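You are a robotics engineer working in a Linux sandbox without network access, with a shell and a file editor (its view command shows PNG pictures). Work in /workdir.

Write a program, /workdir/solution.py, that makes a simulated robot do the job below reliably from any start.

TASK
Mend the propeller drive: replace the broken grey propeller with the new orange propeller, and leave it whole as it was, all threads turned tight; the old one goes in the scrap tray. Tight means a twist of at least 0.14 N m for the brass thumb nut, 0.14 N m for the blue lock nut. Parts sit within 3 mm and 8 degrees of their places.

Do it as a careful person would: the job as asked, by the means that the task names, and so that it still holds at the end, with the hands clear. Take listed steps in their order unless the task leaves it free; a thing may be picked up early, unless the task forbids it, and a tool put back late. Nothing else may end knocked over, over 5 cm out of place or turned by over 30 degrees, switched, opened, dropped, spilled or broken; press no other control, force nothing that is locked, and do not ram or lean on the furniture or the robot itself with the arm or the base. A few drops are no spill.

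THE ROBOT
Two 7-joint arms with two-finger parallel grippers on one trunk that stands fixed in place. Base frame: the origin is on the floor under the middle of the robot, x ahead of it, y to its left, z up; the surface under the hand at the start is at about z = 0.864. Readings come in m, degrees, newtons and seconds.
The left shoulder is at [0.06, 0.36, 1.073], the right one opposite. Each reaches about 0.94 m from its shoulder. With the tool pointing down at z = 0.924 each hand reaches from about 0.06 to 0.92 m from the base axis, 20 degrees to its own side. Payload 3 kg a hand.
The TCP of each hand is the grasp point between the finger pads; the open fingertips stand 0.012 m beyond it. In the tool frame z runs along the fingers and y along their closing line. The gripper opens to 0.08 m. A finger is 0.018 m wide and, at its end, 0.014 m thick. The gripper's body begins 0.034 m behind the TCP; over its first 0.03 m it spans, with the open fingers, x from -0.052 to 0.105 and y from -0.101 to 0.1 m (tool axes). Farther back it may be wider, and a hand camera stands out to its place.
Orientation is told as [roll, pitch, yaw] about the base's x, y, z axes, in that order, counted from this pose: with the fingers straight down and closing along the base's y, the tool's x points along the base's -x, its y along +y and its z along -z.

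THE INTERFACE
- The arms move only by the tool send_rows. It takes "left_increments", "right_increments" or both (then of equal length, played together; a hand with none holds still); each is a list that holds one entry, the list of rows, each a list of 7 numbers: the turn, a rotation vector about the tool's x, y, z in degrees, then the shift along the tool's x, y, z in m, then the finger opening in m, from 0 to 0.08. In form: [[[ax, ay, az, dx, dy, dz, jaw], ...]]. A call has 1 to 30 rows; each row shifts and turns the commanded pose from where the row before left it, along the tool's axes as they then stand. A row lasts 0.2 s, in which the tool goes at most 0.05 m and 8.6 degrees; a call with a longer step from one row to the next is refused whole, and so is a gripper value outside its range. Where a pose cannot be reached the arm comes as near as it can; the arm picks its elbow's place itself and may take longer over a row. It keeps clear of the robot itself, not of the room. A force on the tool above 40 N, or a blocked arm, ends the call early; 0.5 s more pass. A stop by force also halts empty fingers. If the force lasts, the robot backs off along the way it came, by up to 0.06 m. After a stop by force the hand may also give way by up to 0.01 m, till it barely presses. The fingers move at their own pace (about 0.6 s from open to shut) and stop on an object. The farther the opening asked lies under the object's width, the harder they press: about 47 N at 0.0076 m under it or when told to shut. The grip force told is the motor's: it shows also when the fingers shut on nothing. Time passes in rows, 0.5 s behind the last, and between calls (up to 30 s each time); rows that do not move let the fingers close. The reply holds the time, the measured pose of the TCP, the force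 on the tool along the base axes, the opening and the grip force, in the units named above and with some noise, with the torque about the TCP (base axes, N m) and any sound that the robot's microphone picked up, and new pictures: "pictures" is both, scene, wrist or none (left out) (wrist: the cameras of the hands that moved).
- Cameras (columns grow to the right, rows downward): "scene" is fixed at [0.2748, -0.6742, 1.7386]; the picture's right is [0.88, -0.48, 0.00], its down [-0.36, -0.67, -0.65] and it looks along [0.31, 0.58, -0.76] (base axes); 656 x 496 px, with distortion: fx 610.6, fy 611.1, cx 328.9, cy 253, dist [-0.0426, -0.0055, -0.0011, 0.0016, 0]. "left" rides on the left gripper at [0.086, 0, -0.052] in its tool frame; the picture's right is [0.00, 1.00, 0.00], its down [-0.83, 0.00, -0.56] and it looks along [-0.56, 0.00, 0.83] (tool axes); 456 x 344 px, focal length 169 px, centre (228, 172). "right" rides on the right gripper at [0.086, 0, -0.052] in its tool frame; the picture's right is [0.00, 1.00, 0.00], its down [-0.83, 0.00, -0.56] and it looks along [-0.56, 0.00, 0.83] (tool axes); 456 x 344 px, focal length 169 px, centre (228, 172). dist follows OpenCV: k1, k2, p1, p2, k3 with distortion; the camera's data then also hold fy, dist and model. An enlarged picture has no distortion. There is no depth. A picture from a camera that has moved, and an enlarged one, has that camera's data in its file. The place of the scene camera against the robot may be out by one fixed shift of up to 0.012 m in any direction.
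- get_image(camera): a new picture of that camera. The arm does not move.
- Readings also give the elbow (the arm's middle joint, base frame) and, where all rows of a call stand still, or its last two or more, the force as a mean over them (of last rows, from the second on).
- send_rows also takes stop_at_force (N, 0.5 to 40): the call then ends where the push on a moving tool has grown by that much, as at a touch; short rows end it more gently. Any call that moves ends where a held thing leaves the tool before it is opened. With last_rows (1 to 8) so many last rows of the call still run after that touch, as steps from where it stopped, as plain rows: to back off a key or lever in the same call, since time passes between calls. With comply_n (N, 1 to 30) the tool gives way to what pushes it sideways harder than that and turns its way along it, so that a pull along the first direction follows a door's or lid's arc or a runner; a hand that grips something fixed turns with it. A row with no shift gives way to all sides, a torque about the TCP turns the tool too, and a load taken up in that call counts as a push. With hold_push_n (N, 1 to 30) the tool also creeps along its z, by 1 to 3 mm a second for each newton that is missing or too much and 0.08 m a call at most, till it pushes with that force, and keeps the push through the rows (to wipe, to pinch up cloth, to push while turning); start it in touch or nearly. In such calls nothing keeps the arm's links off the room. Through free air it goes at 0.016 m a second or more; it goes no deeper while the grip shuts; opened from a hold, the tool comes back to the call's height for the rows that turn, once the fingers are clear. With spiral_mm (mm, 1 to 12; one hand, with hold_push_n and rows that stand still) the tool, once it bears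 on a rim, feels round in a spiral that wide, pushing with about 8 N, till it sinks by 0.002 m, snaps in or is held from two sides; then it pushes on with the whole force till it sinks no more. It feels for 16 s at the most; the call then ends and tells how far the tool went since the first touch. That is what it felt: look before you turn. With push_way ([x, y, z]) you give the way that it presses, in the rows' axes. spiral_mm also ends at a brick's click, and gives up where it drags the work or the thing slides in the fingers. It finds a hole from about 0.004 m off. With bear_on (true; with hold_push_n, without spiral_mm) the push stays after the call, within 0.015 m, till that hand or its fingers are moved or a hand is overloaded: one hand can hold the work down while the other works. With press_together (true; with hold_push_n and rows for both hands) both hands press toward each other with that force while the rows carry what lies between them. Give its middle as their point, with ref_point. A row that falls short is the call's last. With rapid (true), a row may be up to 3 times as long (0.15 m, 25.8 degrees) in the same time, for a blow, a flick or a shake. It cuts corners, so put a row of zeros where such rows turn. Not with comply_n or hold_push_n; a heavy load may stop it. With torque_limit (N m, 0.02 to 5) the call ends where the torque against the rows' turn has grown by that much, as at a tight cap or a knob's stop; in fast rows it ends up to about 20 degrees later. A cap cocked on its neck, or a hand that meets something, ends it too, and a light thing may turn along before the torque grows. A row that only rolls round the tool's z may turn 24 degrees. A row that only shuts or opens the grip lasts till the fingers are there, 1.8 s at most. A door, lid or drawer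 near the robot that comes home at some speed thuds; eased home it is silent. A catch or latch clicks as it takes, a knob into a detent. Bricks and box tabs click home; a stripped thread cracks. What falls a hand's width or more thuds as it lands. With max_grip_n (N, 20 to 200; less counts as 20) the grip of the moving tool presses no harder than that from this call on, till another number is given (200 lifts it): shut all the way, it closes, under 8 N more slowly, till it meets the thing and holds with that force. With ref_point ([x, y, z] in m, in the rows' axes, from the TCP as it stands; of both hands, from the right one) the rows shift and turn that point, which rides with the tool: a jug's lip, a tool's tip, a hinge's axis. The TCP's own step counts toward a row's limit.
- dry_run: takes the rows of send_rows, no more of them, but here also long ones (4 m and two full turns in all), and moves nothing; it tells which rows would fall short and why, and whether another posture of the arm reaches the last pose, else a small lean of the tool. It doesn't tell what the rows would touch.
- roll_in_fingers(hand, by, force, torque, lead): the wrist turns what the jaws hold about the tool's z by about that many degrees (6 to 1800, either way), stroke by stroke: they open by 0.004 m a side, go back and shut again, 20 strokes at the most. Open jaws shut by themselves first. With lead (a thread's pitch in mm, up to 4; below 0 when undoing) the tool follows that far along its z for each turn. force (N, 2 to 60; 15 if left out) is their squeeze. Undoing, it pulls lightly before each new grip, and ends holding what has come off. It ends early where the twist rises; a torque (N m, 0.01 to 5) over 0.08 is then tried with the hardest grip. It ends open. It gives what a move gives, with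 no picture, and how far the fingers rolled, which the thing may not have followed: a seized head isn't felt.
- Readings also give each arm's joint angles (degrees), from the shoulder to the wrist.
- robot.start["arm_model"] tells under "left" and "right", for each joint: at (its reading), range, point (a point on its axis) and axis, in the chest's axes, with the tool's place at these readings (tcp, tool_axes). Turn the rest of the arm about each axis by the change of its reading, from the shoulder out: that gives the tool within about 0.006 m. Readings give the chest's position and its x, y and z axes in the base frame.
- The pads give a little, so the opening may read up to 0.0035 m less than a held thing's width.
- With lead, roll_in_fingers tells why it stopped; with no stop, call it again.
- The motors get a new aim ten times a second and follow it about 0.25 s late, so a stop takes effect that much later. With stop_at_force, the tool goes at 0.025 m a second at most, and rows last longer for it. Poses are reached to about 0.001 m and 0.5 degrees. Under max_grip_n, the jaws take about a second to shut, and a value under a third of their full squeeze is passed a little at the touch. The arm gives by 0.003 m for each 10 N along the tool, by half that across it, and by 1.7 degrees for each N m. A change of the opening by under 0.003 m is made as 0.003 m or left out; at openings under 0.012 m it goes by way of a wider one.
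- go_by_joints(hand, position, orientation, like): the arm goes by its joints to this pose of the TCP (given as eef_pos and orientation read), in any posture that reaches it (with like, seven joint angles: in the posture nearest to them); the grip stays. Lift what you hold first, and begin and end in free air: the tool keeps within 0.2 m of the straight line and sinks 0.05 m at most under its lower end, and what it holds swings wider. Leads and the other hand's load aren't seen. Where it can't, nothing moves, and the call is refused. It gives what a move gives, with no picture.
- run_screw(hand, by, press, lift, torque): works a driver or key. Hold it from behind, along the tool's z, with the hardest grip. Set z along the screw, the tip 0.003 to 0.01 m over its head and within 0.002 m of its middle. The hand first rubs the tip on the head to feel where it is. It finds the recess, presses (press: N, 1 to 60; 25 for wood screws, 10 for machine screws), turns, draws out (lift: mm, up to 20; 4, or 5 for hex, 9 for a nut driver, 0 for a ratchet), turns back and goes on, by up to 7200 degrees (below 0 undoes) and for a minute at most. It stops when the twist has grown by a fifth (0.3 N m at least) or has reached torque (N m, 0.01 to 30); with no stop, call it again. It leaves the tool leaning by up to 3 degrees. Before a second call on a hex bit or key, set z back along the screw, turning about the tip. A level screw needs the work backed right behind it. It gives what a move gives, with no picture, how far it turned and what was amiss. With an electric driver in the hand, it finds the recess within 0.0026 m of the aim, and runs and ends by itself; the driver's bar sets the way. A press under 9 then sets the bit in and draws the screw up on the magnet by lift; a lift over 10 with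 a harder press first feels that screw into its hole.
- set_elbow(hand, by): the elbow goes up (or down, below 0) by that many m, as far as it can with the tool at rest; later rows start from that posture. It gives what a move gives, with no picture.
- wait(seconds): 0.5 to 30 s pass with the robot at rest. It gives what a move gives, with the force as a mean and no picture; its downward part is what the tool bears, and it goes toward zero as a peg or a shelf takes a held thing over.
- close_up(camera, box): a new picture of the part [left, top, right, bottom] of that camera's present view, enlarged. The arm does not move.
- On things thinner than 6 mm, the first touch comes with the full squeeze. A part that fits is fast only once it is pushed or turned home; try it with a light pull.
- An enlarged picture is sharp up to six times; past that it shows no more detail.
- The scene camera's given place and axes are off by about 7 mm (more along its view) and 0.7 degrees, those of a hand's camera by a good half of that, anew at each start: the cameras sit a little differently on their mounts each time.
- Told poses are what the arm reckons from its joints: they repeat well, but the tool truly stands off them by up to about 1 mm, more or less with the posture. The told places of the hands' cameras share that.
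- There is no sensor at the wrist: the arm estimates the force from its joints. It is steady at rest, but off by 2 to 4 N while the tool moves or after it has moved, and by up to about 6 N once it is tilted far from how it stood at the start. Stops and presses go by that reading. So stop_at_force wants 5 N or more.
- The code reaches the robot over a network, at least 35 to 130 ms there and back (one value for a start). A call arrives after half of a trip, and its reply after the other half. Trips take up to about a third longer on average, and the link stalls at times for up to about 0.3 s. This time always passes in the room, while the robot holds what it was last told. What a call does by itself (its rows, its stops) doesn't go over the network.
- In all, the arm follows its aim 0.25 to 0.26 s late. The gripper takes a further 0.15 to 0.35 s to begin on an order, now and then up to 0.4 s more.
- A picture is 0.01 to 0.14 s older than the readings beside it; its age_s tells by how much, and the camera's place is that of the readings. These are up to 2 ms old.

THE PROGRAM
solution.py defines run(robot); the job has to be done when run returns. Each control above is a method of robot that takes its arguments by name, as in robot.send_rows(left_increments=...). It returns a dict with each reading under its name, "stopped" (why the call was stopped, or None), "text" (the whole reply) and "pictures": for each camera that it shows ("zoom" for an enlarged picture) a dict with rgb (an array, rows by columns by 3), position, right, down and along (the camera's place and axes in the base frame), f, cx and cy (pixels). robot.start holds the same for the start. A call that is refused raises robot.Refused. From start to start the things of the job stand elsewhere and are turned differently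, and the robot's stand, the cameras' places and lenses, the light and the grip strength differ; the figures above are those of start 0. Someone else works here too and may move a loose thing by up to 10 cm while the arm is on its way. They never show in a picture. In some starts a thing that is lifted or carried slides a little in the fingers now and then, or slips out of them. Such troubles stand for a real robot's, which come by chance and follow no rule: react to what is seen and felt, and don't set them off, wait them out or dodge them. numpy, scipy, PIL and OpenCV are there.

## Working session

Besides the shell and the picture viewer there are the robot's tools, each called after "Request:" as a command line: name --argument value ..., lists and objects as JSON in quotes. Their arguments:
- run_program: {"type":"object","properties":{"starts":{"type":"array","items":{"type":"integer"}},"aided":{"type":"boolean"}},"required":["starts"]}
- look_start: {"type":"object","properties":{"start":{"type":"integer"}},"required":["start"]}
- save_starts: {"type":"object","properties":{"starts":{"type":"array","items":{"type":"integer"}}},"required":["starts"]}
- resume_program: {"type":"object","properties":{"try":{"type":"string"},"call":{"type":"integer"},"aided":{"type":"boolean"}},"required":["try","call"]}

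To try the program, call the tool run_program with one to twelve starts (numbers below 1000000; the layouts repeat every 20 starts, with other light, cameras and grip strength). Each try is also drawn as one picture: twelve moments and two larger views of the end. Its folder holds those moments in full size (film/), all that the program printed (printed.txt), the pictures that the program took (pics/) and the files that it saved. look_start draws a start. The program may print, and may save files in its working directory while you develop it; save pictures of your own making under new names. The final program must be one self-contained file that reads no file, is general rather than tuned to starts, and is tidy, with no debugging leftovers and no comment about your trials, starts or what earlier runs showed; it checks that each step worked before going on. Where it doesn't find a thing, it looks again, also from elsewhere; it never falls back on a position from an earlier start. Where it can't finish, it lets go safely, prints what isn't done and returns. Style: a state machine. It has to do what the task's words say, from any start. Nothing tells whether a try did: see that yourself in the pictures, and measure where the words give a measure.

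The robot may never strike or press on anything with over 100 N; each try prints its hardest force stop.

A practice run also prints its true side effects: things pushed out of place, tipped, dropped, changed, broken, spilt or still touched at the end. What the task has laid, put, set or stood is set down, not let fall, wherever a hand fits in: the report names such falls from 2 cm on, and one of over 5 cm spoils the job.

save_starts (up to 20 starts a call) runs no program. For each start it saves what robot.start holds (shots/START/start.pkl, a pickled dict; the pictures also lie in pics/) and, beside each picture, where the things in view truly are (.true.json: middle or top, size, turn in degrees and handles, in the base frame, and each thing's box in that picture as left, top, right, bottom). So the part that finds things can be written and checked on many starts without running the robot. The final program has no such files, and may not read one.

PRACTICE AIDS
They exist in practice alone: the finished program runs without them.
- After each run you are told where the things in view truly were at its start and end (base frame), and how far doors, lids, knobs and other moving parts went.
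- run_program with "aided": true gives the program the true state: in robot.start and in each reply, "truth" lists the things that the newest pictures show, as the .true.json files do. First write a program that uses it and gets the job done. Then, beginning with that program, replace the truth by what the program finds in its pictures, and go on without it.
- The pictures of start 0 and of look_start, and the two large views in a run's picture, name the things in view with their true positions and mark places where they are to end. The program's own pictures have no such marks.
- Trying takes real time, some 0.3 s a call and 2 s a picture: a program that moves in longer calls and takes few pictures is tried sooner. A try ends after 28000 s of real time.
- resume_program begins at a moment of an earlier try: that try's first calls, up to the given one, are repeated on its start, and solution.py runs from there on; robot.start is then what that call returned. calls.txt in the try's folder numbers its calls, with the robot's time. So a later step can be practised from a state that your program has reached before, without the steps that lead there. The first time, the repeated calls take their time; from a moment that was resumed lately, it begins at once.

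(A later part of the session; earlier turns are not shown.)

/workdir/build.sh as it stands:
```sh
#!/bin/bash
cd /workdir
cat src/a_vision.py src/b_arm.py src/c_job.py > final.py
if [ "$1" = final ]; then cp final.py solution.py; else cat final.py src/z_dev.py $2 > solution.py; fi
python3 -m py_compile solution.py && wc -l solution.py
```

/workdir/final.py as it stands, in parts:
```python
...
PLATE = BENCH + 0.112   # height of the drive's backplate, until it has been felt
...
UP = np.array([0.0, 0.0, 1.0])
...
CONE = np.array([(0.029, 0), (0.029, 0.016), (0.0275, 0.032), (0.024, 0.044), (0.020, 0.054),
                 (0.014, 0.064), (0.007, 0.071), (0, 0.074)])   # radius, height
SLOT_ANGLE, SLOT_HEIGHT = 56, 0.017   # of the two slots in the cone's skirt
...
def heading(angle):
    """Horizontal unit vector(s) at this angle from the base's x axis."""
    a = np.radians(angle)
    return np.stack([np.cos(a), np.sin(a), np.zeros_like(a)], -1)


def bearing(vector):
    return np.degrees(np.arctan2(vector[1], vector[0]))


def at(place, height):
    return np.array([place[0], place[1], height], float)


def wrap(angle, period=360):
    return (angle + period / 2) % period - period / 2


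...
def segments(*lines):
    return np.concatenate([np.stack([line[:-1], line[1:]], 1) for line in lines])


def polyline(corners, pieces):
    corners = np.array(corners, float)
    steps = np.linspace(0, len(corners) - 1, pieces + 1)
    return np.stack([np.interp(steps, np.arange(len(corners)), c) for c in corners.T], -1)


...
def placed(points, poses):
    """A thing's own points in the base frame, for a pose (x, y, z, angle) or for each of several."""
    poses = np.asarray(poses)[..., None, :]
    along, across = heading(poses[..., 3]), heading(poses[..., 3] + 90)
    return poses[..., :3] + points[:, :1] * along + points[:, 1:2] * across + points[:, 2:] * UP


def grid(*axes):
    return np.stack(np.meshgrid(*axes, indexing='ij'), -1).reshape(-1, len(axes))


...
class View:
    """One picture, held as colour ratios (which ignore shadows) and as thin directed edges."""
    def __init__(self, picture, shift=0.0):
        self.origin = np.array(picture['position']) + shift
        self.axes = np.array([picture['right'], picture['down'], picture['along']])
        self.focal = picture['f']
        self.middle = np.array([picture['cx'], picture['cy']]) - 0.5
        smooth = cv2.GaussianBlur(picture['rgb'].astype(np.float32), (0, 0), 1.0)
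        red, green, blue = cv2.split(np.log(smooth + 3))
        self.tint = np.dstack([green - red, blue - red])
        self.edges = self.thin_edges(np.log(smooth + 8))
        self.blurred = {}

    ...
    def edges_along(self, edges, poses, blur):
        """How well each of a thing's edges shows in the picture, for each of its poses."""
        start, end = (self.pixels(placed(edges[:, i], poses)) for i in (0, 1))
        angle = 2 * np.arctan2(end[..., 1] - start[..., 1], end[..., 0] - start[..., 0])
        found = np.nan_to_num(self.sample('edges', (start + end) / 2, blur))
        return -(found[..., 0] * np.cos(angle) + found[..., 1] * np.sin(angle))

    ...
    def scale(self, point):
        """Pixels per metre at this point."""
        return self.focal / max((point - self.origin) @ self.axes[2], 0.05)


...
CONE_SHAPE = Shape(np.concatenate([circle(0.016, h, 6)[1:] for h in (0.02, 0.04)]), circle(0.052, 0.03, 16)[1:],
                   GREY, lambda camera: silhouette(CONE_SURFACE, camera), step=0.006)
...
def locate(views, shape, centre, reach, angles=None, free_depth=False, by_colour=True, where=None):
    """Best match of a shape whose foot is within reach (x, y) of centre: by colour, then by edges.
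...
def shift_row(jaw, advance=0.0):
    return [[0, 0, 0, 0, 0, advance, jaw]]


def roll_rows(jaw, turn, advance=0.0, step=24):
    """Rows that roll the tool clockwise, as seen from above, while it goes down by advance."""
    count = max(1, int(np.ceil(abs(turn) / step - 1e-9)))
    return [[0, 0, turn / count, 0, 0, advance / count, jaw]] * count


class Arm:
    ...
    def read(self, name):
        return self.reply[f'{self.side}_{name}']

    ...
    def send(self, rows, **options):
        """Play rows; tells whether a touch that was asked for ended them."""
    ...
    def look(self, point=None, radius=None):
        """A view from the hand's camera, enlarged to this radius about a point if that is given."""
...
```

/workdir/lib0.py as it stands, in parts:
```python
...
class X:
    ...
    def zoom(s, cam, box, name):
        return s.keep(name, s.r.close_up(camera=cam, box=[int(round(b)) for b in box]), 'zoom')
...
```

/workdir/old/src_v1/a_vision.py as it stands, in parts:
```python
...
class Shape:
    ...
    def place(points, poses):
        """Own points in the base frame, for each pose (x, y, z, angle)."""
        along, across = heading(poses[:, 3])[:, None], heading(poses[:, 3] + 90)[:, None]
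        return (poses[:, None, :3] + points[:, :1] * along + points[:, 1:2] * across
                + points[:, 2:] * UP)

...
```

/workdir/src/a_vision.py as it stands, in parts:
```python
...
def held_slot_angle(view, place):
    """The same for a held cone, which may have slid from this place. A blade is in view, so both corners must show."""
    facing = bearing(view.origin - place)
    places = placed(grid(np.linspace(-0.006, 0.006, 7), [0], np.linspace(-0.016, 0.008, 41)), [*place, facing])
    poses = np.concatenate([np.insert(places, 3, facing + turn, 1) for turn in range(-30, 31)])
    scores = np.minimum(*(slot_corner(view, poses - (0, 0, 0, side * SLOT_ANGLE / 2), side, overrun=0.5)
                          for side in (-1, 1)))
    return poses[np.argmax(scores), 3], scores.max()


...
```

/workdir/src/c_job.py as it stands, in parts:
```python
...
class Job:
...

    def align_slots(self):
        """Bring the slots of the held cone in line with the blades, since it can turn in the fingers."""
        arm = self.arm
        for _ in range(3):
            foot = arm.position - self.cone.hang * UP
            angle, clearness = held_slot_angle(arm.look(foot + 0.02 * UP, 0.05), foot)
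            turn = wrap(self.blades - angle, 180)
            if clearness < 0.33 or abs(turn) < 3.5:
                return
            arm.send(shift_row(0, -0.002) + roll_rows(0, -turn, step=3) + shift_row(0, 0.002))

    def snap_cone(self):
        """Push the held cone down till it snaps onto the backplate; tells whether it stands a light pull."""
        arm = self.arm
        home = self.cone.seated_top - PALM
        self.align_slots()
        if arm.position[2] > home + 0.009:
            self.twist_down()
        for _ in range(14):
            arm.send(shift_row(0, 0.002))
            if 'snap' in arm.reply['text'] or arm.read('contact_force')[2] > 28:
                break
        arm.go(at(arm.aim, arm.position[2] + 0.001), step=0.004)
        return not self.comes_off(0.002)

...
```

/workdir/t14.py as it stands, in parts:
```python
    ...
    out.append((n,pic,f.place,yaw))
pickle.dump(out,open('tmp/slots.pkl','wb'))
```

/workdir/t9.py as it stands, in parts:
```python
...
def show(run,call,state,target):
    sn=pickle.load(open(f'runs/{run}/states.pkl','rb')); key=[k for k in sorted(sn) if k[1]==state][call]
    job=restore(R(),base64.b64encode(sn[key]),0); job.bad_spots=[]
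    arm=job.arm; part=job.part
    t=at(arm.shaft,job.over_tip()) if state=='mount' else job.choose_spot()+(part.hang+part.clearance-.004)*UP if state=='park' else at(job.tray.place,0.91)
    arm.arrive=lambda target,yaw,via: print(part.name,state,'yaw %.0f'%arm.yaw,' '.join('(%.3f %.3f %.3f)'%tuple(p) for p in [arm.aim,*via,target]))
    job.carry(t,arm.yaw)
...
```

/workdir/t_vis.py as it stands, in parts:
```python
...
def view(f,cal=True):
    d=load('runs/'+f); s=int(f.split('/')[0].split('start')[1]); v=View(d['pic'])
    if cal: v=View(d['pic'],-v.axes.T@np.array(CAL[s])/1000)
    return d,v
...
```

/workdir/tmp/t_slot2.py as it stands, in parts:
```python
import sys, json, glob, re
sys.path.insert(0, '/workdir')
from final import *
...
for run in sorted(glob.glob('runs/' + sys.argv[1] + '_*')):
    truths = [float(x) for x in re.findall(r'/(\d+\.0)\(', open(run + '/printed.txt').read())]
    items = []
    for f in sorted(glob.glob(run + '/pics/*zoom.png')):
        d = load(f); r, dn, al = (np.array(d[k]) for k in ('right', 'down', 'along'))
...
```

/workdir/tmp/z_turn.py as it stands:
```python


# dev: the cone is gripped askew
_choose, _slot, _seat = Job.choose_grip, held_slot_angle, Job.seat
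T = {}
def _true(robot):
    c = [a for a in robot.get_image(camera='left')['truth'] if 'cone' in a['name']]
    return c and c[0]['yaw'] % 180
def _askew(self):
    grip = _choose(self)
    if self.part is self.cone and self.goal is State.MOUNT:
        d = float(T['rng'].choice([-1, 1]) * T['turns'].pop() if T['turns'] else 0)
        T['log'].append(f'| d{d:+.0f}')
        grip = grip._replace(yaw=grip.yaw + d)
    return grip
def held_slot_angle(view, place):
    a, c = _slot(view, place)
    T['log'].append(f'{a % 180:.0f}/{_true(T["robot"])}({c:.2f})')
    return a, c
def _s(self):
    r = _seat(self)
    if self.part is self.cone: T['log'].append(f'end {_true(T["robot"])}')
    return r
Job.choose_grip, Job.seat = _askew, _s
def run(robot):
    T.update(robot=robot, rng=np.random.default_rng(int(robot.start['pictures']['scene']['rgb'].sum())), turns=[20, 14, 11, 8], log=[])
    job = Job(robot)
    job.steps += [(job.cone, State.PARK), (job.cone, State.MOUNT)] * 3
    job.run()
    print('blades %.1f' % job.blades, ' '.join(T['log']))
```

Request:
run_program --starts '[81,67,74,75,79,86]' --aided true

```text
start 81: the program ran to its end; ended at 1098 s after 701 calls; force stops 0; side effects: none; picture: runs/053_start81/film.png
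truly, at the start (base frame, m): new orange propeller middle [0.63, -0.28, 0.89], turned -90.0 degrees; spinner cone middle [0.675, 0.02, 1.013], turned -90.0 degrees; broken grey propeller middle [0.675, 0.038, 0.982], turned -90.0 degrees; scrap tray top [0.645, 0.36, 0.868], turned -90.0 degrees; propeller leaflet middle [0.807, -0.302, 0.997], turned -93.0 degrees
truly, at the end (base frame, m): new orange propeller middle [0.675, 0.02, 0.982], turned -86.0 degrees; spinner cone middle [0.675, 0.02, 1.013], turned -90.0 degrees; broken grey propeller middle [0.645, 0.38, 0.874], turned -90.0 degrees; scrap tray top [0.645, 0.36, 0.868], turned -90.0 degrees; scrap tray middle [0.645, 0.36, 0.875], turned -90.0 degrees; propeller leaflet middle [0.807, -0.302, 0.997], turned -93.0 degrees
truly, parts that move: upper right workbench drawer slides from 0 (shut) to 300 (open) mm: 0 at the start, 0 to 0 on the way, 0 at the end; lower right workbench drawer slides from 0 (shut) to 300 (open) mm: 0 at the start, 0 to 0 on the way, 0 at the end; upper left workbench drawer slides from 0 (shut) to 300 (open) mm: 0 at the start, 0 to 0 on the way, 0 at the end; lower left workbench drawer slides from 0 (shut) to 300 (open) mm: 0 at the start, 0 to 0 on the way, 0 at the end; vice jaw slides from 0 (shut) to 80 (open) mm: 0 at the start, 0 to 0 on the way, 0 at the end; vice handle turns from 0 (shut) to 7200 (open) degrees: 0 at the start, 0 to 0 on the way, 0 at the end
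PARK: the spinner cone slipped out of the fingers
MOUNT: the spinner cone slipped out of the fingers
SEARCH: the left arm stays short of its aim
PICK_UP: the spinner cone slipped out of the fingers
The propeller is replaced.
blades 89.6 | d+8 | d+11 75/74.0(0.60) 90/88.0(0.50) end 89.0 | d-14 104/104.0(0.56) 91/90.0(0.61) end 90.0 | d-20 109/108.0(0.59) 90/89.0(0.53) end 89.0 | d+0 | d+0 89/89.0(0.43) end 90.0

start 67: the program ran to its end; ended at 1092 s after 653 calls; force stops 0; side effects: none; picture: runs/053_start67/film.png
truly, at the start (base frame, m): new orange propeller middle [0.63, -0.28, 0.89], turned -90.0 degrees; spinner cone middle [0.675, 0.02, 1.013], turned -90.0 degrees; broken grey propeller middle [0.675, 0.038, 0.982], turned -90.0 degrees; scrap tray top [0.645, 0.36, 0.868], turned -90.0 degrees
truly, at the end (base frame, m): new orange propeller middle [0.675, 0.02, 0.982], turned -86.0 degrees; spinner cone middle [0.675, 0.02, 1.013], turned -91.0 degrees; scrap tray middle [0.645, 0.36, 0.875], turned -90.0 degrees; propeller leaflet middle [0.793, -0.307, 0.997], turned -83.0 degrees
truly, parts that move: upper right workbench drawer slides from 0 (shut) to 300 (open) mm: 0 at the start, 0 to 0 on the way, 0 at the end; lower right workbench drawer slides from 0 (shut) to 300 (open) mm: 0 at the start, 0 to 0 on the way, 0 at the end; vice jaw slides from 0 (shut) to 80 (open) mm: 0 at the start, 0 to 0 on the way, 0 at the end; upper left workbench drawer slides from 0 (shut) to 300 (open) mm: 0 at the start, 0 to 0 on the way, 0 at the end; lower left workbench drawer slides from 0 (shut) to 300 (open) mm: 0 at the start, 0 to 0 on the way, 0 at the end; vice handle turns from 0 (shut) to 7200 (open) degrees: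 0 at the start, 0 to 0 on the way, 0 at the end
PARK: the blue lock nut slipped out of the fingers
The propeller is replaced.
blades 89.5 | d+8 82/82.0(0.62) 89/89.0(0.37) end 89.0 | d+11 75/75.0(0.80) 90/90.0(0.61) end 90.0 | d-14 104/104.0(0.68) 90/90.0(0.41) end 90.0 | d-20 109/109.0(0.61) 90/90.0(0.59) end 89.0

start 74: the program ran to its end; ended at 1064 s after 630 calls; force stops 0; side effects: none; picture: runs/053_start74/film.png
truly, at the start (base frame, m): new orange propeller middle [0.63, -0.28, 0.89], turned -90.0 degrees; spinner cone middle [0.675, 0.02, 1.013], turned -90.0 degrees; broken grey propeller middle [0.675, 0.038, 0.982], turned -90.0 degrees; scrap tray top [0.645, 0.36, 0.868], turned -90.0 degrees
truly, at the end (base frame, m): new orange propeller middle [0.675, 0.02, 0.982], turned -86.0 degrees; spinner cone middle [0.675, 0.02, 1.013], turned -89.0 degrees; broken grey propeller middle [0.65, 0.376, 0.874], turned -89.0 degrees; scrap tray top [0.645, 0.36, 0.868], turned -90.0 degrees; scrap tray middle [0.645, 0.36, 0.875], turned -90.0 degrees; propeller leaflet middle [0.792, -0.328, 0.997], turned -99.0 degrees
truly, parts that move: upper right workbench drawer slides from 0 (shut) to 300 (open) mm: 0 at the start, 0 to 0 on the way, 0 at the end; lower right workbench drawer slides from 0 (shut) to 300 (open) mm: 0 at the start, 0 to 0 on the way, 0 at the end; vice jaw slides from 0 (shut) to 80 (open) mm: 0 at the start, 0 to 0 on the way, 0 at the end; upper left workbench drawer slides from 0 (shut) to 300 (open) mm: 0 at the start, 0 to 0 on the way, 0 at the end; lower left workbench drawer slides from 0 (shut) to 300 (open) mm: 0 at the start, 0 to 0 on the way, 0 at the end; vice handle turns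 from 0 (shut) to 7200 (open) degrees: 0 at the start, 0 to 0 on the way, 0 at the end
The propeller is replaced.
blades 90.4 | d+8 80/82.0(0.60) 90/91.0(0.59) end 92.0 | d-11 104/102.0(0.55) 86/89.0(0.51) 91/93.0(0.53) end 93.0 | d-14 102/104.0(0.59) 49/93.0(0.63) 131/134.0(0.55) end 93.0 | d+20 71/71.0(0.69) 91/90.0(0.44) end 91.0

start 75: the program ran to its end; ended at 1000 s after 637 calls; force stops 0; side effects: none; picture: runs/053_start75/film.png
truly, at the start (base frame, m): new orange propeller middle [0.63, -0.28, 0.89], turned -90.0 degrees; spinner cone middle [0.675, 0.02, 1.013], turned -90.0 degrees; broken grey propeller middle [0.675, 0.038, 0.982], turned -90.0 degrees; scrap tray top [0.645, 0.36, 0.868], turned -90.0 degrees
truly, at the end (base frame, m): new orange propeller middle [0.675, 0.02, 0.982], turned -94.0 degrees; spinner cone middle [0.675, 0.02, 1.013], turned -87.0 degrees; broken grey propeller middle [0.647, 0.375, 0.874], turned -89.0 degrees; scrap tray middle [0.645, 0.36, 0.875], turned -90.0 degrees; propeller leaflet middle [0.777, -0.329, 0.997], turned -93.0 degrees
truly, parts that move: upper right workbench drawer slides from 0 (shut) to 300 (open) mm: 0 at the start, 0 to 0 on the way, 0 at the end; lower right workbench drawer slides from 0 (shut) to 300 (open) mm: 0 at the start, 0 to 0 on the way, 0 at the end; vice jaw slides from 0 (shut) to 80 (open) mm: 0 at the start, 0 to 0 on the way, 0 at the end; upper left workbench drawer slides from 0 (shut) to 300 (open) mm: 0 at the start, 0 to 0 on the way, 0 at the end; lower left workbench drawer slides from 0 (shut) to 300 (open) mm: 0 at the start, 0 to 0 on the way, 0 at the end; vice handle turns from 0 (shut) to 7200 (open) degrees: 0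 at the start, 0 to 0 on the way, 0 at the end
The propeller is replaced.
blades 90.1 | d-8 97/98.0(0.56) 90/92.0(0.65) end 92.0 | d+11 77/77.0(0.56) 90/90.0(0.56) end 90.0 | d+14 75/76.0(0.68) 125/91.0(0.57) 68/69.0(0.45) end 91.0 | d+20 70/72.0(0.57) 90/92.0(0.42) end 93.0

start 79: the program ran to its end; ended at 1054 s after 633 calls; force stops 0; side effects: none; picture: runs/053_start79/film.png
truly, at the start (base frame, m): new orange propeller middle [0.63, -0.28, 0.89], turned -90.0 degrees; spinner cone middle [0.675, 0.02, 1.013], turned -90.0 degrees; broken grey propeller middle [0.675, 0.038, 0.982], turned -90.0 degrees; scrap tray top [0.645, 0.36, 0.868], turned -90.0 degrees; scrap tray middle [0.645, 0.36, 0.875], turned -90.0 degrees; propeller leaflet middle [0.774, -0.323, 0.997], turned -93.0 degrees
truly, at the end (base frame, m): new orange propeller middle [0.675, 0.02, 0.982], turned -86.0 degrees; spinner cone middle [0.675, 0.02, 1.013], turned -90.0 degrees; broken grey propeller middle [0.65, 0.376, 0.874], turned -89.0 degrees; scrap tray top [0.645, 0.36, 0.868], turned -90.0 degrees; propeller leaflet middle [0.774, -0.323, 0.997], turned -93.0 degrees; scrap tray middle [0.645, 0.36, 0.875], turned -90.0 degrees
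truly, parts that move: upper right workbench drawer slides from 0 (shut) to 300 (open) mm: 0 at the start, 0 to 0 on the way, 0 at the end; lower right workbench drawer slides from 0 (shut) to 300 (open) mm: 0 at the start, 0 to 0 on the way, 0 at the end; vice jaw slides from 0 (shut) to 80 (open) mm: 0 at the start, 0 to 0 on the way, 0 at the end; upper left workbench drawer slides from 0 (shut) to 300 (open) mm: 0 at the start, 0 to 0 on the way, 0 at the end; lower left workbench drawer slides from 0 (shut) to 300 (open) mm: 0 at the start, 0 to 0 on the way, 0 at the end; vice handle turns from 0 (shut) to 7200 (open) degrees: 0 at the start, 0 to 0 on the way, 0 at the end
The propeller is replaced.
blades 89.3 | d-8 95/97.0(0.46) 89/92.0(0.51) end 92.0 | d+11 77/77.0(0.67) 130/90.0(0.56) 70/72.0(0.50) end 91.0 | d+14 75/75.0(0.63) 89/89.0(0.46) end 89.0 | d-20 107/107.0(0.58) 88/90.0(0.67) end 90.0

start 86: the program ran to its end; ended at 1029 s after 642 calls; force stops 0; side effects: none; picture: runs/053_start86/film.png
truly, at the start (base frame, m): new orange propeller middle [0.63, -0.28, 0.89], turned -90.0 degrees; spinner cone middle [0.675, 0.02, 1.013], turned -90.0 degrees; broken grey propeller middle [0.675, 0.038, 0.982], turned -90.0 degrees; scrap tray top [0.645, 0.36, 0.868], turned -90.0 degrees; scrap tray middle [0.645, 0.36, 0.875], turned -90.0 degrees
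truly, at the end (base frame, m): new orange propeller middle [0.675, 0.02, 0.982], turned -86.0 degrees; spinner cone middle [0.675, 0.02, 1.013], turned -88.0 degrees; broken grey propeller middle [0.645, 0.377, 0.874], turned -89.0 degrees; scrap tray middle [0.645, 0.36, 0.875], turned -90.0 degrees; propeller leaflet middle [0.814, -0.323, 0.997], turned -84.0 degrees
truly, parts that move: upper right workbench drawer slides from 0 (shut) to 300 (open) mm: 0 at the start, 0 to 0 on the way, 0 at the end; lower right workbench drawer slides from 0 (shut) to 300 (open) mm: 0 at the start, 0 to 0 on the way, 0 at the end; vice jaw slides from 0 (shut) to 80 (open) mm: 0 at the start, 0 to 0 on the way, 0 at the end; upper left workbench drawer slides from 0 (shut) to 300 (open) mm: 0 at the start, 0 to 0 on the way, 0 at the end; lower left workbench drawer slides from 0 (shut) to 300 (open) mm: 0 at the start, 0 to 0 on the way, 0 at the end; vice handle turns from 0 (shut) to 7200 (open) degrees: 0 at the start, 0 to 0 on the way, 0 at the end
The propeller is replaced.
blades 89.5 | d+8 78/81.0(0.58) 89/91.0(0.65) end 92.0 | d-11 98/101.0(0.67) 89/93.0(0.53) end 93.0 | d-14 102/104.0(0.53) 48/92.0(0.54) 130/133.0(0.65) end 93.0 | d+20 69/71.0(0.68) 90/92.0(0.71) end 92.0
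```

```bash
cd /workdir && cat > tmp/t_slot3.py <<'EOF'
import sys, json, glob, re, pickle, os
sys.path.insert(0, '/workdir')
from final import *
def load(f):
    d = json.load(open(f.replace('.png', '.json'))); d['rgb'] = cv2.imread(f)[..., ::-1]; return d
def axes_of(d):
    r, dn, al = (np.array(d[k]) for k in ('right', 'down', 'along'))
    return np.array([-0.8267 * dn - 0.5627 * al, r, -0.5627 * dn + 0.8267 * al]).T
XS, ZS, TS = np.linspace(-0.006, 0.006, 7), np.linspace(-0.016, 0.008, 41), np.arange(-30, 31)
def parts(view, place):
    facing = bearing(view.origin - place)
    poses = np.concatenate([np.insert(placed(grid(XS, [0], ZS), [*place, facing]), 3, facing + t, 1) for t in TS])
    radius, blur = CONE[0, 0], 0.0004 * view.scale(place)
    m = lambda line: np.maximum(view.edges_along(segments(line), poses, blur).mean(1), 0).reshape(len(TS), len(XS), len(ZS)).astype(np.float32)
    arc = lambda a, b, n: radius * heading(np.linspace(a, b, n)) + SLOT_HEIGHT * UP
    return facing, dict(wall=np.array([m(polyline([radius * heading(s * 28) + 0.001 * UP, radius * heading(s * 28) + 0.016 * UP], 12)) for s in (-1, 1)]),
        roof=np.array([m(arc(s * 26, s * 6, 13)) for s in (-1, 1)]), end=np.array([m(arc(s * 27, s * 14, 9)) for s in (-1, 1)]),
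        past=np.array([m(arc(s * 30, s * 37, 7)) for s in (-1, 1)]), mid=m(arc(-13, 13, 15)))
data = []
for run in sorted(sum((glob.glob('runs/' + a + '_*') for a in sys.argv[1:]), [])):
    truths = [float(x) for x in re.findall(r'/(\d+\.0)\(', open(run + '/printed.txt').read())]
    items = []
    for f in sorted(glob.glob(run + '/pics/*zoom.png')):
        d = load(f); A = axes_of(d); tcp = np.array(d['position']) - A @ (0.086, 0, -0.052)
        if abs(tcp[0] - 0.675) < 0.004 and min(abs(tcp[1] - 0.02), abs(tcp[1] + 0.03)) < 0.004 and tcp[2] < 1.05: items.append((f, d, tcp))
    assert len(items) == len(truths), (run, len(items), len(truths))
    cal = [load(f) for f in sorted(glob.glob(run + '/pics/*zoom.png'))[2:4]]
    fs = [locate([View(d)], CONE_SHAPE, at(items[0][2], PLATE), (0.024, 0.024), free_depth=True) for d in cal]
    shaft = at(np.mean([f.place for f in fs], 0), PLATE)
    shift = -np.mean([axes_of(d).T @ (f.place - shaft) for d, f in zip(cal, fs)], 0)
    for (f, d, tcp), t in zip(items, truths):
        facing, p = parts(View(d, axes_of(d) @ shift), tcp - 0.04 * UP)
        data.append((f, wrap(t - facing, 180), wrap(90 - facing, 180), p))
pickle.dump(data, open('tmp/slots.pkl', 'wb'))
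EOF
python3 tmp/t_slot3.py 052 053 && cat > tmp/t_slot4.py <<'EOF'
import pickle, numpy as np
data = pickle.load(open('tmp/slots.pkl', 'rb'))
XS, ZS, TS = np.linspace(-0.006, 0.006, 7), np.linspace(-0.016, 0.008, 41), np.arange(-30, 31)
V = {'min corner': lambda p: np.sqrt(p['wall'] * p['roof']).min(0),
     'min-.5past': lambda p: (np.sqrt(p['wall'] * p['roof']) - 0.5 * p['past']).min(0),
     'four': lambda p: (p['wall'] * p['end']).prod(0) ** 0.25,
     'five': lambda p: ((p['wall'] * p['end']).prod(0) * p['mid']) ** 0.2,
     'five-.25': lambda p: ((p['wall'] * p['end']).prod(0) * p['mid']) ** 0.2 - 0.25 * p['past'].max(0),
     'sum': lambda p: ((p['wall'] + p['end']).sum(0) + p['mid']) / 5}
fit = []
for f, t, b, p in data:
    s = V['five'](p) * (abs(TS - t) < 3)[:, None, None]
    i = np.unravel_index(s.argmax(), s.shape); fit.append((XS[i[1]], ZS[i[2]]))
print('x', np.percentile(np.array(fit)[:, 0], [0, 5, 50, 95, 100]), 'z', np.percentile(np.array(fit)[:, 1], [0, 5, 50, 95, 100]))
for lim, zlo, zhi, xl in ((30, -1, 1, 1), (22, -1, 1, 1), (22, -0.0101, 0.0051, 0.0041)):
  print('range', lim, zlo, zhi, xl)
  for k, fn in V.items():
    rows = []
    for f, t, b, p in data:
        if abs(t) > lim - 2: continue
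        c = fn(p)[:, abs(XS) < xl][:, :, (ZS > zlo) & (ZS < zhi)].max((1, 2)); c[abs(TS) > lim] = -1
        e = TS - t
        rows.append((e[c.argmax()], c[abs(e) < 3.5].max(), c[abs(e) > 6.5].max(), abs(b) < 3))
    v = np.array(rows); m = v[:, 1] - v[:, 2]; first = v[:, 3] > 0
    print('  %-11s n%d sd %.1f max %.1f true %.2f false %.2f' % (k, len(v), v[:, 0].std(), abs(v[:, 0]).max(), v[:, 1].min(), v[:, 2].max()), np.round(np.sort(m)[:4], 2), 'first', np.round(np.sort(m[first])[:3], 2))
EOF
python3 tmp/t_slot4.py
```

```text
x [-0.004 -0.002  0.     0.002  0.002] z [-0.0094 -0.004   0.0008  0.002   0.0032]
range 30 -1 1 1
  min corner  n99 sd 8.1 max 44.3 true 0.38 false 0.65 [-0.13 -0.12 -0.1  -0.08] first [0.03 0.06 0.09]
  min-.5past  n99 sd 8.5 max 44.3 true 0.37 false 0.61 [-0.1  -0.09 -0.06 -0.05] first [0.09 0.11 0.16]
  four        n99 sd 7.2 max 44.3 true 0.38 false 0.70 [-0.14 -0.1  -0.06  0.01] first [0.1  0.13 0.15]
  five        n99 sd 8.0 max 44.3 true 0.45 false 0.70 [-0.14 -0.11 -0.04 -0.01] first [0.09 0.11 0.13]
  five-.25    n99 sd 7.2 max 44.3 true 0.43 false 0.62 [-0.08 -0.06 -0.05  0.04] first [0.04 0.19 0.2 ]
  sum         n99 sd 8.3 max 44.3 true 0.53 false 0.75 [-0.14 -0.07 -0.07 -0.03] first [0.06 0.09 0.1 ]
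range 22 -1 1 1
  min corner  n85 sd 5.7 max 36.2 true 0.38 false 0.60 [-0.12 -0.08  0.    0.05] first [0.17 0.19 0.21]
  min-.5past  n85 sd 6.4 max 36.2 true 0.37 false 0.60 [-0.1  -0.09 -0.01  0.06] first [0.21 0.25 0.28]
  four        n85 sd 4.3 max 36.2 true 0.38 false 0.61 [-0.06  0.01  0.05  0.07] first [0.13 0.23 0.25]
  five        n85 sd 5.6 max 36.2 true 0.45 false 0.62 [-0.04 -0.01  0.04  0.06] first [0.13 0.27 0.27]
  five-.25    n85 sd 4.2 max 36.2 true 0.43 false 0.57 [-0.05  0.04  0.09  0.14] first [0.25 0.27 0.27]
  sum         n85 sd 5.4 max 36.2 true 0.53 false 0.63 [-0.03 -0.02 -0.    0.02] first [0.1  0.12 0.13]
range 22 -0.0101 0.0051 0.0041
  min corner  n85 sd 5.4 max 36.2 true 0.38 false 0.59 [-0.05 -0.04  0.    0.11] first [0.19 0.25 0.26]
  min-.5past  n85 sd 6.3 max 37.2 true 0.37 false 0.59 [-0.04 -0.01 -0.01  0.13] first [0.26 0.27 0.28]
  four        n85 sd 4.3 max 37.2 true 0.38 false 0.58 [-0.    0.1   0.14  0.14] first [0.23 0.28 0.29]
  five        n85 sd 1.5 max 4.3 true 0.45 false 0.56 [0.02 0.11 0.13 0.13] first [0.27 0.27 0.27]
  five-.25    n85 sd 1.4 max 4.3 true 0.43 false 0.54 [0.04 0.12 0.17 0.17] first [0.27 0.3  0.3 ]
  sum         n85 sd 1.5 max 3.8 true 0.53 false 0.62 [0.01 0.04 0.06 0.08] first [0.13 0.17 0.19]
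```

```bash
cd /workdir && python3 - <<'EOF'
p='src/a_vision.py'
s=open(p).read()
s=s.replace("grid(np.linspace(-0.006, 0.006, 7), [0], np.linspace(-0.016, 0.008, 41))","grid(np.linspace(-0.004, 0.004, 5), [0], np.linspace(-0.01, 0.005, 26))").replace("for turn in range(-30, 31)])","for turn in range(-22, 23)])")
s=s.replace('"""The same for a held cone, which may have slid from this place. A blade is in view, so both corners must show."""','"""The same for a held cone at about this place. A blade is in view, so both corners have to show."""')
open(p,'w').write(s)
p='src/c_job.py'
s=open(p).read()
i=s.index('    def align_slots(self):'); j=s.index('    def snap_cone(self):')
s=s[:i]+'''    def align_slots(self):
        """Bring the slots of the held cone in line with the blades, since it can turn in the fingers."""
        arm = self.arm
        foot = arm.position - self.cone.hang * UP
        angle, clearness = held_slot_angle(arm.look(foot + 0.02 * UP, 0.05), foot)
        turn = wrap(angle - self.blades, 180)
        if clearness > 0.35 and abs(turn) > 3.5:
            arm.send(shift_row(0, -0.002) + roll_rows(0, turn, step=3) + shift_row(0, 0.002))

'''+s[j:]
open(p,'w').write(s)
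EOF
./build.sh final; awk 'length>120' final.py; sed -i 's/turns=\[20, 14, 11, 8\]/turns=[0, 16, 0, 9, 4]/; s/State.MOUNT)\] \* 3/State.MOUNT)] * 4/' tmp/z_turn.py; cat final.py tmp/z_turn.py > solution.py && python3 -m py_compile solution.py
```

```text
1560 solution.py
```

Request:
run_program --starts '[81,74,75,86,77,83]' --aided true

```text
start 81: the program ran to its end; ended at 1057 s after 667 calls; force stops 0; side effects: none; picture: runs/054_start81/film.png
truly, at the start (base frame, m): new orange propeller middle [0.63, -0.28, 0.89], turned -90.0 degrees; spinner cone middle [0.675, 0.02, 1.013], turned -90.0 degrees; broken grey propeller middle [0.675, 0.038, 0.982], turned -90.0 degrees; scrap tray top [0.645, 0.36, 0.868], turned -90.0 degrees; propeller leaflet middle [0.807, -0.302, 0.997], turned -93.0 degrees
truly, at the end (base frame, m): new orange propeller middle [0.675, 0.02, 0.982], turned -87.0 degrees; spinner cone middle [0.675, 0.02, 1.013], turned -90.0 degrees; broken grey propeller middle [0.647, 0.381, 0.874], turned -90.0 degrees; scrap tray top [0.645, 0.36, 0.868], turned -90.0 degrees; scrap tray middle [0.645, 0.36, 0.875], turned -90.0 degrees; propeller leaflet middle [0.807, -0.302, 0.997], turned -93.0 degrees
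truly, parts that move: upper right workbench drawer slides from 0 (shut) to 300 (open) mm: 0 at the start, 0 to 0 on the way, 0 at the end; lower right workbench drawer slides from 0 (shut) to 300 (open) mm: 0 at the start, 0 to 0 on the way, 0 at the end; vice jaw slides from 0 (shut) to 80 (open) mm: 0 at the start, 0 to 0 on the way, 0 at the end; upper left workbench drawer slides from 0 (shut) to 300 (open) mm: 0 at the start, 0 to 0 on the way, 0 at the end; lower left workbench drawer slides from 0 (shut) to 300 (open) mm: 0 at the start, 0 to 0 on the way, 0 at the end; vice handle turns from 0 (shut) to 7200 (open) degrees: 0 at the start, 0 to 0 on the way, 0 at the end
PARK: the brass thumb nut slipped out of the fingers
The propeller is replaced.
blades 89.9 | d+4 87/85.0(0.67) end 85.0 | d+9 80/81.0(0.69) end 90.0 | d+0 88/90.0(0.54) end 89.0 | d-16 105/105.0(0.58) end 90.0 | d+0 89/90.0(0.58) end 90.0

start 74: the program ran to its end; ended at 1121 s after 663 calls; force stops 0; side effects: none; picture: runs/054_start74/film.png
truly, at the start (base frame, m): new orange propeller middle [0.63, -0.28, 0.89], turned -90.0 degrees; spinner cone middle [0.675, 0.02, 1.013], turned -90.0 degrees; broken grey propeller middle [0.675, 0.038, 0.982], turned -90.0 degrees; scrap tray top [0.645, 0.36, 0.868], turned -90.0 degrees
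truly, at the end (base frame, m): new orange propeller middle [0.675, 0.02, 0.982], turned -86.0 degrees; spinner cone middle [0.675, 0.02, 1.013], turned -91.0 degrees; broken grey propeller middle [0.648, 0.376, 0.874], turned -89.0 degrees; scrap tray top [0.645, 0.36, 0.868], turned -90.0 degrees; scrap tray middle [0.645, 0.36, 0.875], turned -90.0 degrees; propeller leaflet middle [0.792, -0.328, 0.997], turned -99.0 degrees
truly, parts that move: upper right workbench drawer slides from 0 (shut) to 300 (open) mm: 0 at the start, 0 to 0 on the way, 0 at the end; lower right workbench drawer slides from 0 (shut) to 300 (open) mm: 0 at the start, 0 to 0 on the way, 0 at the end; vice jaw slides from 0 (shut) to 80 (open) mm: 0 at the start, 0 to 0 on the way, 0 at the end; upper left workbench drawer slides from 0 (shut) to 300 (open) mm: 0 at the start, 0 to 0 on the way, 0 at the end; lower left workbench drawer slides from 0 (shut) to 300 (open) mm: 0 at the start, 0 to 0 on the way, 0 at the end; vice handle turns from 0 (shut) to 7200 (open) degrees: 0 at the start, 0 to 0 on the way, 0 at the end
The propeller is replaced.
blades 90.1 | d+4 84/85.0(0.60) end 91.0 | d+9 79/80.0(0.66) end 90.0 | d+0 89/90.0(0.53) end 90.0 | d+16 74/74.0(0.71) end 90.0 | d+0 88/89.0(0.56) end 89.0

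start 75: the program ran to its end; ended at 1045 s after 670 calls; force stops 0; side effects: none; picture: runs/054_start75/film.png
truly, at the start (base frame, m): new orange propeller middle [0.63, -0.28, 0.89], turned -90.0 degrees; spinner cone middle [0.675, 0.02, 1.013], turned -90.0 degrees; broken grey propeller middle [0.675, 0.038, 0.982], turned -90.0 degrees; scrap tray top [0.645, 0.36, 0.868], turned -90.0 degrees
truly, at the end (base frame, m): new orange propeller middle [0.675, 0.02, 0.982], turned -88.0 degrees; spinner cone middle [0.675, 0.02, 1.013], turned -90.0 degrees; broken grey propeller middle [0.647, 0.375, 0.874], turned -88.0 degrees; scrap tray middle [0.645, 0.36, 0.875], turned -90.0 degrees; propeller leaflet middle [0.777, -0.329, 0.997], turned -93.0 degrees
truly, parts that move: upper right workbench drawer slides from 0 (shut) to 300 (open) mm: 0 at the start, 0 to 0 on the way, 0 at the end; lower right workbench drawer slides from 0 (shut) to 300 (open) mm: 0 at the start, 0 to 0 on the way, 0 at the end; vice jaw slides from 0 (shut) to 80 (open) mm: 0 at the start, 0 to 0 on the way, 0 at the end; upper left workbench drawer slides from 0 (shut) to 300 (open) mm: 0 at the start, 0 to 0 on the way, 0 at the end; lower left workbench drawer slides from 0 (shut) to 300 (open) mm: 0 at the start, 0 to 0 on the way, 0 at the end; vice handle turns from 0 (shut) to 7200 (open) degrees: 0 at the start, 0 to 0 on the way, 0 at the end
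The propeller is replaced.
blades 90.1 | d+4 84/85.0(0.78) end 91.0 | d+9 76/79.0(0.49) end 92.0 | d+0 88/89.0(0.62) end 89.0 | d-16 104/104.0(0.58) end 90.0 | d+0 90/90.0(0.61) end 90.0

start 86: the program ran to its end; ended at 1070 s after 668 calls; force stops 0; side effects: none; picture: runs/054_start86/film.png
truly, at the start (base frame, m): new orange propeller middle [0.63, -0.28, 0.89], turned -90.0 degrees; spinner cone middle [0.675, 0.02, 1.013], turned -90.0 degrees; broken grey propeller middle [0.675, 0.038, 0.982], turned -90.0 degrees; scrap tray top [0.645, 0.36, 0.868], turned -90.0 degrees; scrap tray middle [0.645, 0.36, 0.875], turned -90.0 degrees
truly, at the end (base frame, m): new orange propeller middle [0.675, 0.02, 0.982], turned -86.0 degrees; spinner cone middle [0.675, 0.02, 1.013], turned -87.0 degrees; broken grey propeller middle [0.646, 0.381, 0.874], turned -91.0 degrees; scrap tray middle [0.645, 0.36, 0.875], turned -90.0 degrees; propeller leaflet middle [0.814, -0.323, 0.997], turned -84.0 degrees
truly, parts that move: upper right workbench drawer slides from 0 (shut) to 300 (open) mm: 0 at the start, 0 to 0 on the way, 0 at the end; lower right workbench drawer slides from 0 (shut) to 300 (open) mm: 0 at the start, 0 to 0 on the way, 0 at the end; vice jaw slides from 0 (shut) to 80 (open) mm: 0 at the start, 0 to 0 on the way, 0 at the end; upper left workbench drawer slides from 0 (shut) to 300 (open) mm: 0 at the start, 0 to 0 on the way, 0 at the end; lower left workbench drawer slides from 0 (shut) to 300 (open) mm: 0 at the start, 0 to 0 on the way, 0 at the end; vice handle turns from 0 (shut) to 7200 (open) degrees: 0 at the start, 0 to 0 on the way, 0 at the end
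The propeller is replaced.
blades 89.5 | d-4 91/94.0(0.58) end 94.0 | d-9 99/99.0(0.47) end 90.0 | d+0 86/89.0(0.52) end 93.0 | d+16 72/74.0(0.70) end 91.0 | d+0 86/89.0(0.57) end 93.0

start 77: the program ran to its end; ended at 1075 s after 683 calls; force stops 0; side effects: none; picture: runs/054_start77/film.png
truly, at the start (base frame, m): new orange propeller middle [0.63, -0.33, 0.89], turned -90.0 degrees; spinner cone middle [0.675, -0.03, 1.013], turned -90.0 degrees; broken grey propeller middle [0.675, -0.012, 0.982], turned -90.0 degrees; scrap tray top [0.645, 0.31, 0.868], turned -90.0 degrees; propeller leaflet middle [0.814, -0.36, 0.997], turned -89.0 degrees
truly, at the end (base frame, m): new orange propeller middle [0.675, -0.03, 0.982], turned -94.0 degrees; spinner cone middle [0.675, -0.03, 1.013], turned -91.0 degrees; broken grey propeller middle [0.645, 0.332, 0.874], turned -90.0 degrees; scrap tray top [0.645, 0.31, 0.868], turned -90.0 degrees; scrap tray middle [0.645, 0.31, 0.875], turned -90.0 degrees; propeller leaflet middle [0.814, -0.36, 0.997], turned -89.0 degrees
truly, parts that move: upper right workbench drawer slides from 0 (shut) to 300 (open) mm: 0 at the start, 0 to 0 on the way, 0 at the end; lower right workbench drawer slides from 0 (shut) to 300 (open) mm: 0 at the start, 0 to 0 on the way, 0 at the end; vice jaw slides from 0 (shut) to 80 (open) mm: 0 at the start, 0 to 0 on the way, 0 at the end; upper left workbench drawer slides from 0 (shut) to 300 (open) mm: 0 at the start, 0 to 0 on the way, 0 at the end; vice handle turns from 0 (shut) to 7200 (open) degrees: 0 at the start, 0 to 0 on the way, 0 at the end; lower left workbench drawer slides from 0 (shut) to 300 (open) mm: 0 at the start, 0 to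 0 on the way, 0 at the end
TAKE_OFF: the spinner cone slipped out of the fingers
The propeller is replaced.
blades 89.2 | d+4 86/85.0(0.49) end 84.0 | d-9 99/98.0(0.51) end 89.0 | d+0 91/89.0(0.52) end 89.0 | d+16 76/74.0(0.60) end 87.0 | d+0 90/89.0(0.43) end 89.0

start 83: the program ran to its end; ended at 1043 s after 666 calls; force stops 0; side effects: none; picture: runs/054_start83/film.png
truly, at the start (base frame, m): new orange propeller middle [0.63, -0.28, 0.89], turned -90.0 degrees; spinner cone middle [0.675, 0.02, 1.013], turned -90.0 degrees; broken grey propeller middle [0.675, 0.038, 0.982], turned -90.0 degrees; scrap tray top [0.645, 0.36, 0.868], turned -90.0 degrees
truly, at the end (base frame, m): new orange propeller middle [0.675, 0.02, 0.982], turned -86.0 degrees; spinner cone middle [0.675, 0.02, 1.013], turned -91.0 degrees; broken grey propeller middle [0.646, 0.382, 0.874], turned -90.0 degrees; scrap tray top [0.645, 0.36, 0.868], turned -90.0 degrees; scrap tray middle [0.645, 0.36, 0.875], turned -90.0 degrees; propeller leaflet middle [0.799, -0.313, 0.997], turned -85.0 degrees
truly, parts that move: upper right workbench drawer slides from 0 (shut) to 300 (open) mm: 0 at the start, 0 to 0 on the way, 0 at the end; lower right workbench drawer slides from 0 (shut) to 300 (open) mm: 0 at the start, 0 to 0 on the way, 0 at the end; vice jaw slides from 0 (shut) to 80 (open) mm: 0 at the start, 0 to 0 on the way, 0 at the end; upper left workbench drawer slides from 0 (shut) to 300 (open) mm: 0 at the start, 0 to 0 on the way, 0 at the end; lower left workbench drawer slides from 0 (shut) to 300 (open) mm: 0 at the start, 0 to 0 on the way, 0 at the end; vice handle turns from 0 (shut) to 7200 (open) degrees: 0 at the start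, 0 to 0 on the way, 0 at the end
The propeller is replaced.
blades 90.1 | d-4 92/94.0(0.51) end 94.0 | d-9 100/99.0(0.56) end 89.0 | d+0 90/89.0(0.50) end 89.0 | d-16 106/105.0(0.53) end 89.0 | d+0 88/89.0(0.56) end 89.0
```

```bash
cd /workdir && sed -i 's/if clearness > 0.35 and abs(turn) > 3.5:/if clearness > 0.35 and abs(turn) > 2.5:/' src/c_job.py && ./build.sh final && cp solution.py old/final_055.py && rm -rf old/src_v9 && cp -r src old/src_v9 && diff old/final_049.py solution.py; grep -n -i "truth\|debug\|open(\|INJECT\|start [0-9]\|pickle" solution.py; python3 -m pyflakes solution.py 2>&1 | head -3
```

```text
1560 solution.py
343a344,355
> def slot_corner(view, poses, side, overrun=0.0):
>     """How clearly a corner of the cone's slot shows where each pose points, with the slot to this side.
> 
>     A roof that runs on past the corner counts against it, with the weight overrun.
>     """
>     radius, blur = CONE[0, 0], 0.0004 * view.scale(poses[:, :3].mean(0))
>     lines = [polyline([(radius, 0, 0.001), (radius, 0, SLOT_HEIGHT - 0.001)], 12)]
>     lines += [radius * heading(side * np.linspace(*arc)) + SLOT_HEIGHT * UP for arc in ((2, 22, 13), (-2, -9, 7))]
>     wall, roof, past = (np.maximum(view.edges_along(segments(line), poses, blur).mean(1), 0) for line in lines)
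>     return np.sqrt(wall * roof) - overrun * past
> 
> 
348,349c360
<     radius, blur, corners = CONE[0, 0], 0.0004 * view.scale(place), []
<     wall = polyline([(radius, 0, 0.001), (radius, 0, SLOT_HEIGHT - 0.001)], 12)
---
>     corners = []
351,353c362
<         roof = radius * heading(side * np.linspace(2, 22, 13)) + SLOT_HEIGHT * UP
<         matches = [view.edges_along(segments(line), poses, blur).mean(1) for line in (wall, roof)]
<         scores = np.sqrt(np.maximum(matches, 0).prod(0))
---
>         scores = slot_corner(view, poses, side)
358a368,377
> def held_slot_angle(view, place):
>     """The same for a held cone at about this place. A blade is in view, so both corners have to show."""
>     facing = bearing(view.origin - place)
>     places = placed(grid(np.linspace(-0.004, 0.004, 5), [0], np.linspace(-0.01, 0.005, 26)), [*place, facing])
>     poses = np.concatenate([np.insert(places, 3, facing + turn, 1) for turn in range(-22, 23)])
>     scores = np.minimum(*(slot_corner(view, poses - (0, 0, 0, side * SLOT_ANGLE / 2), side, overrun=0.5)
>                           for side in (-1, 1)))
>     return poses[np.argmax(scores), 3], scores.max()
> 
> 
1506a1526,1534
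>     def align_slots(self):
>         """Bring the slots of the held cone in line with the blades, since it can turn in the fingers."""
>         arm = self.arm
>         foot = arm.position - self.cone.hang * UP
>         angle, clearness = held_slot_angle(arm.look(foot + 0.02 * UP, 0.05), foot)
>         turn = wrap(angle - self.blades, 180)
>         if clearness > 0.35 and abs(turn) > 2.5:
>             arm.send(shift_row(0, -0.002) + roll_rows(0, turn, step=3) + shift_row(0, 0.002))
> 
1510a1539
>         self.align_slots()
python3.13: No module named pyflakes
```

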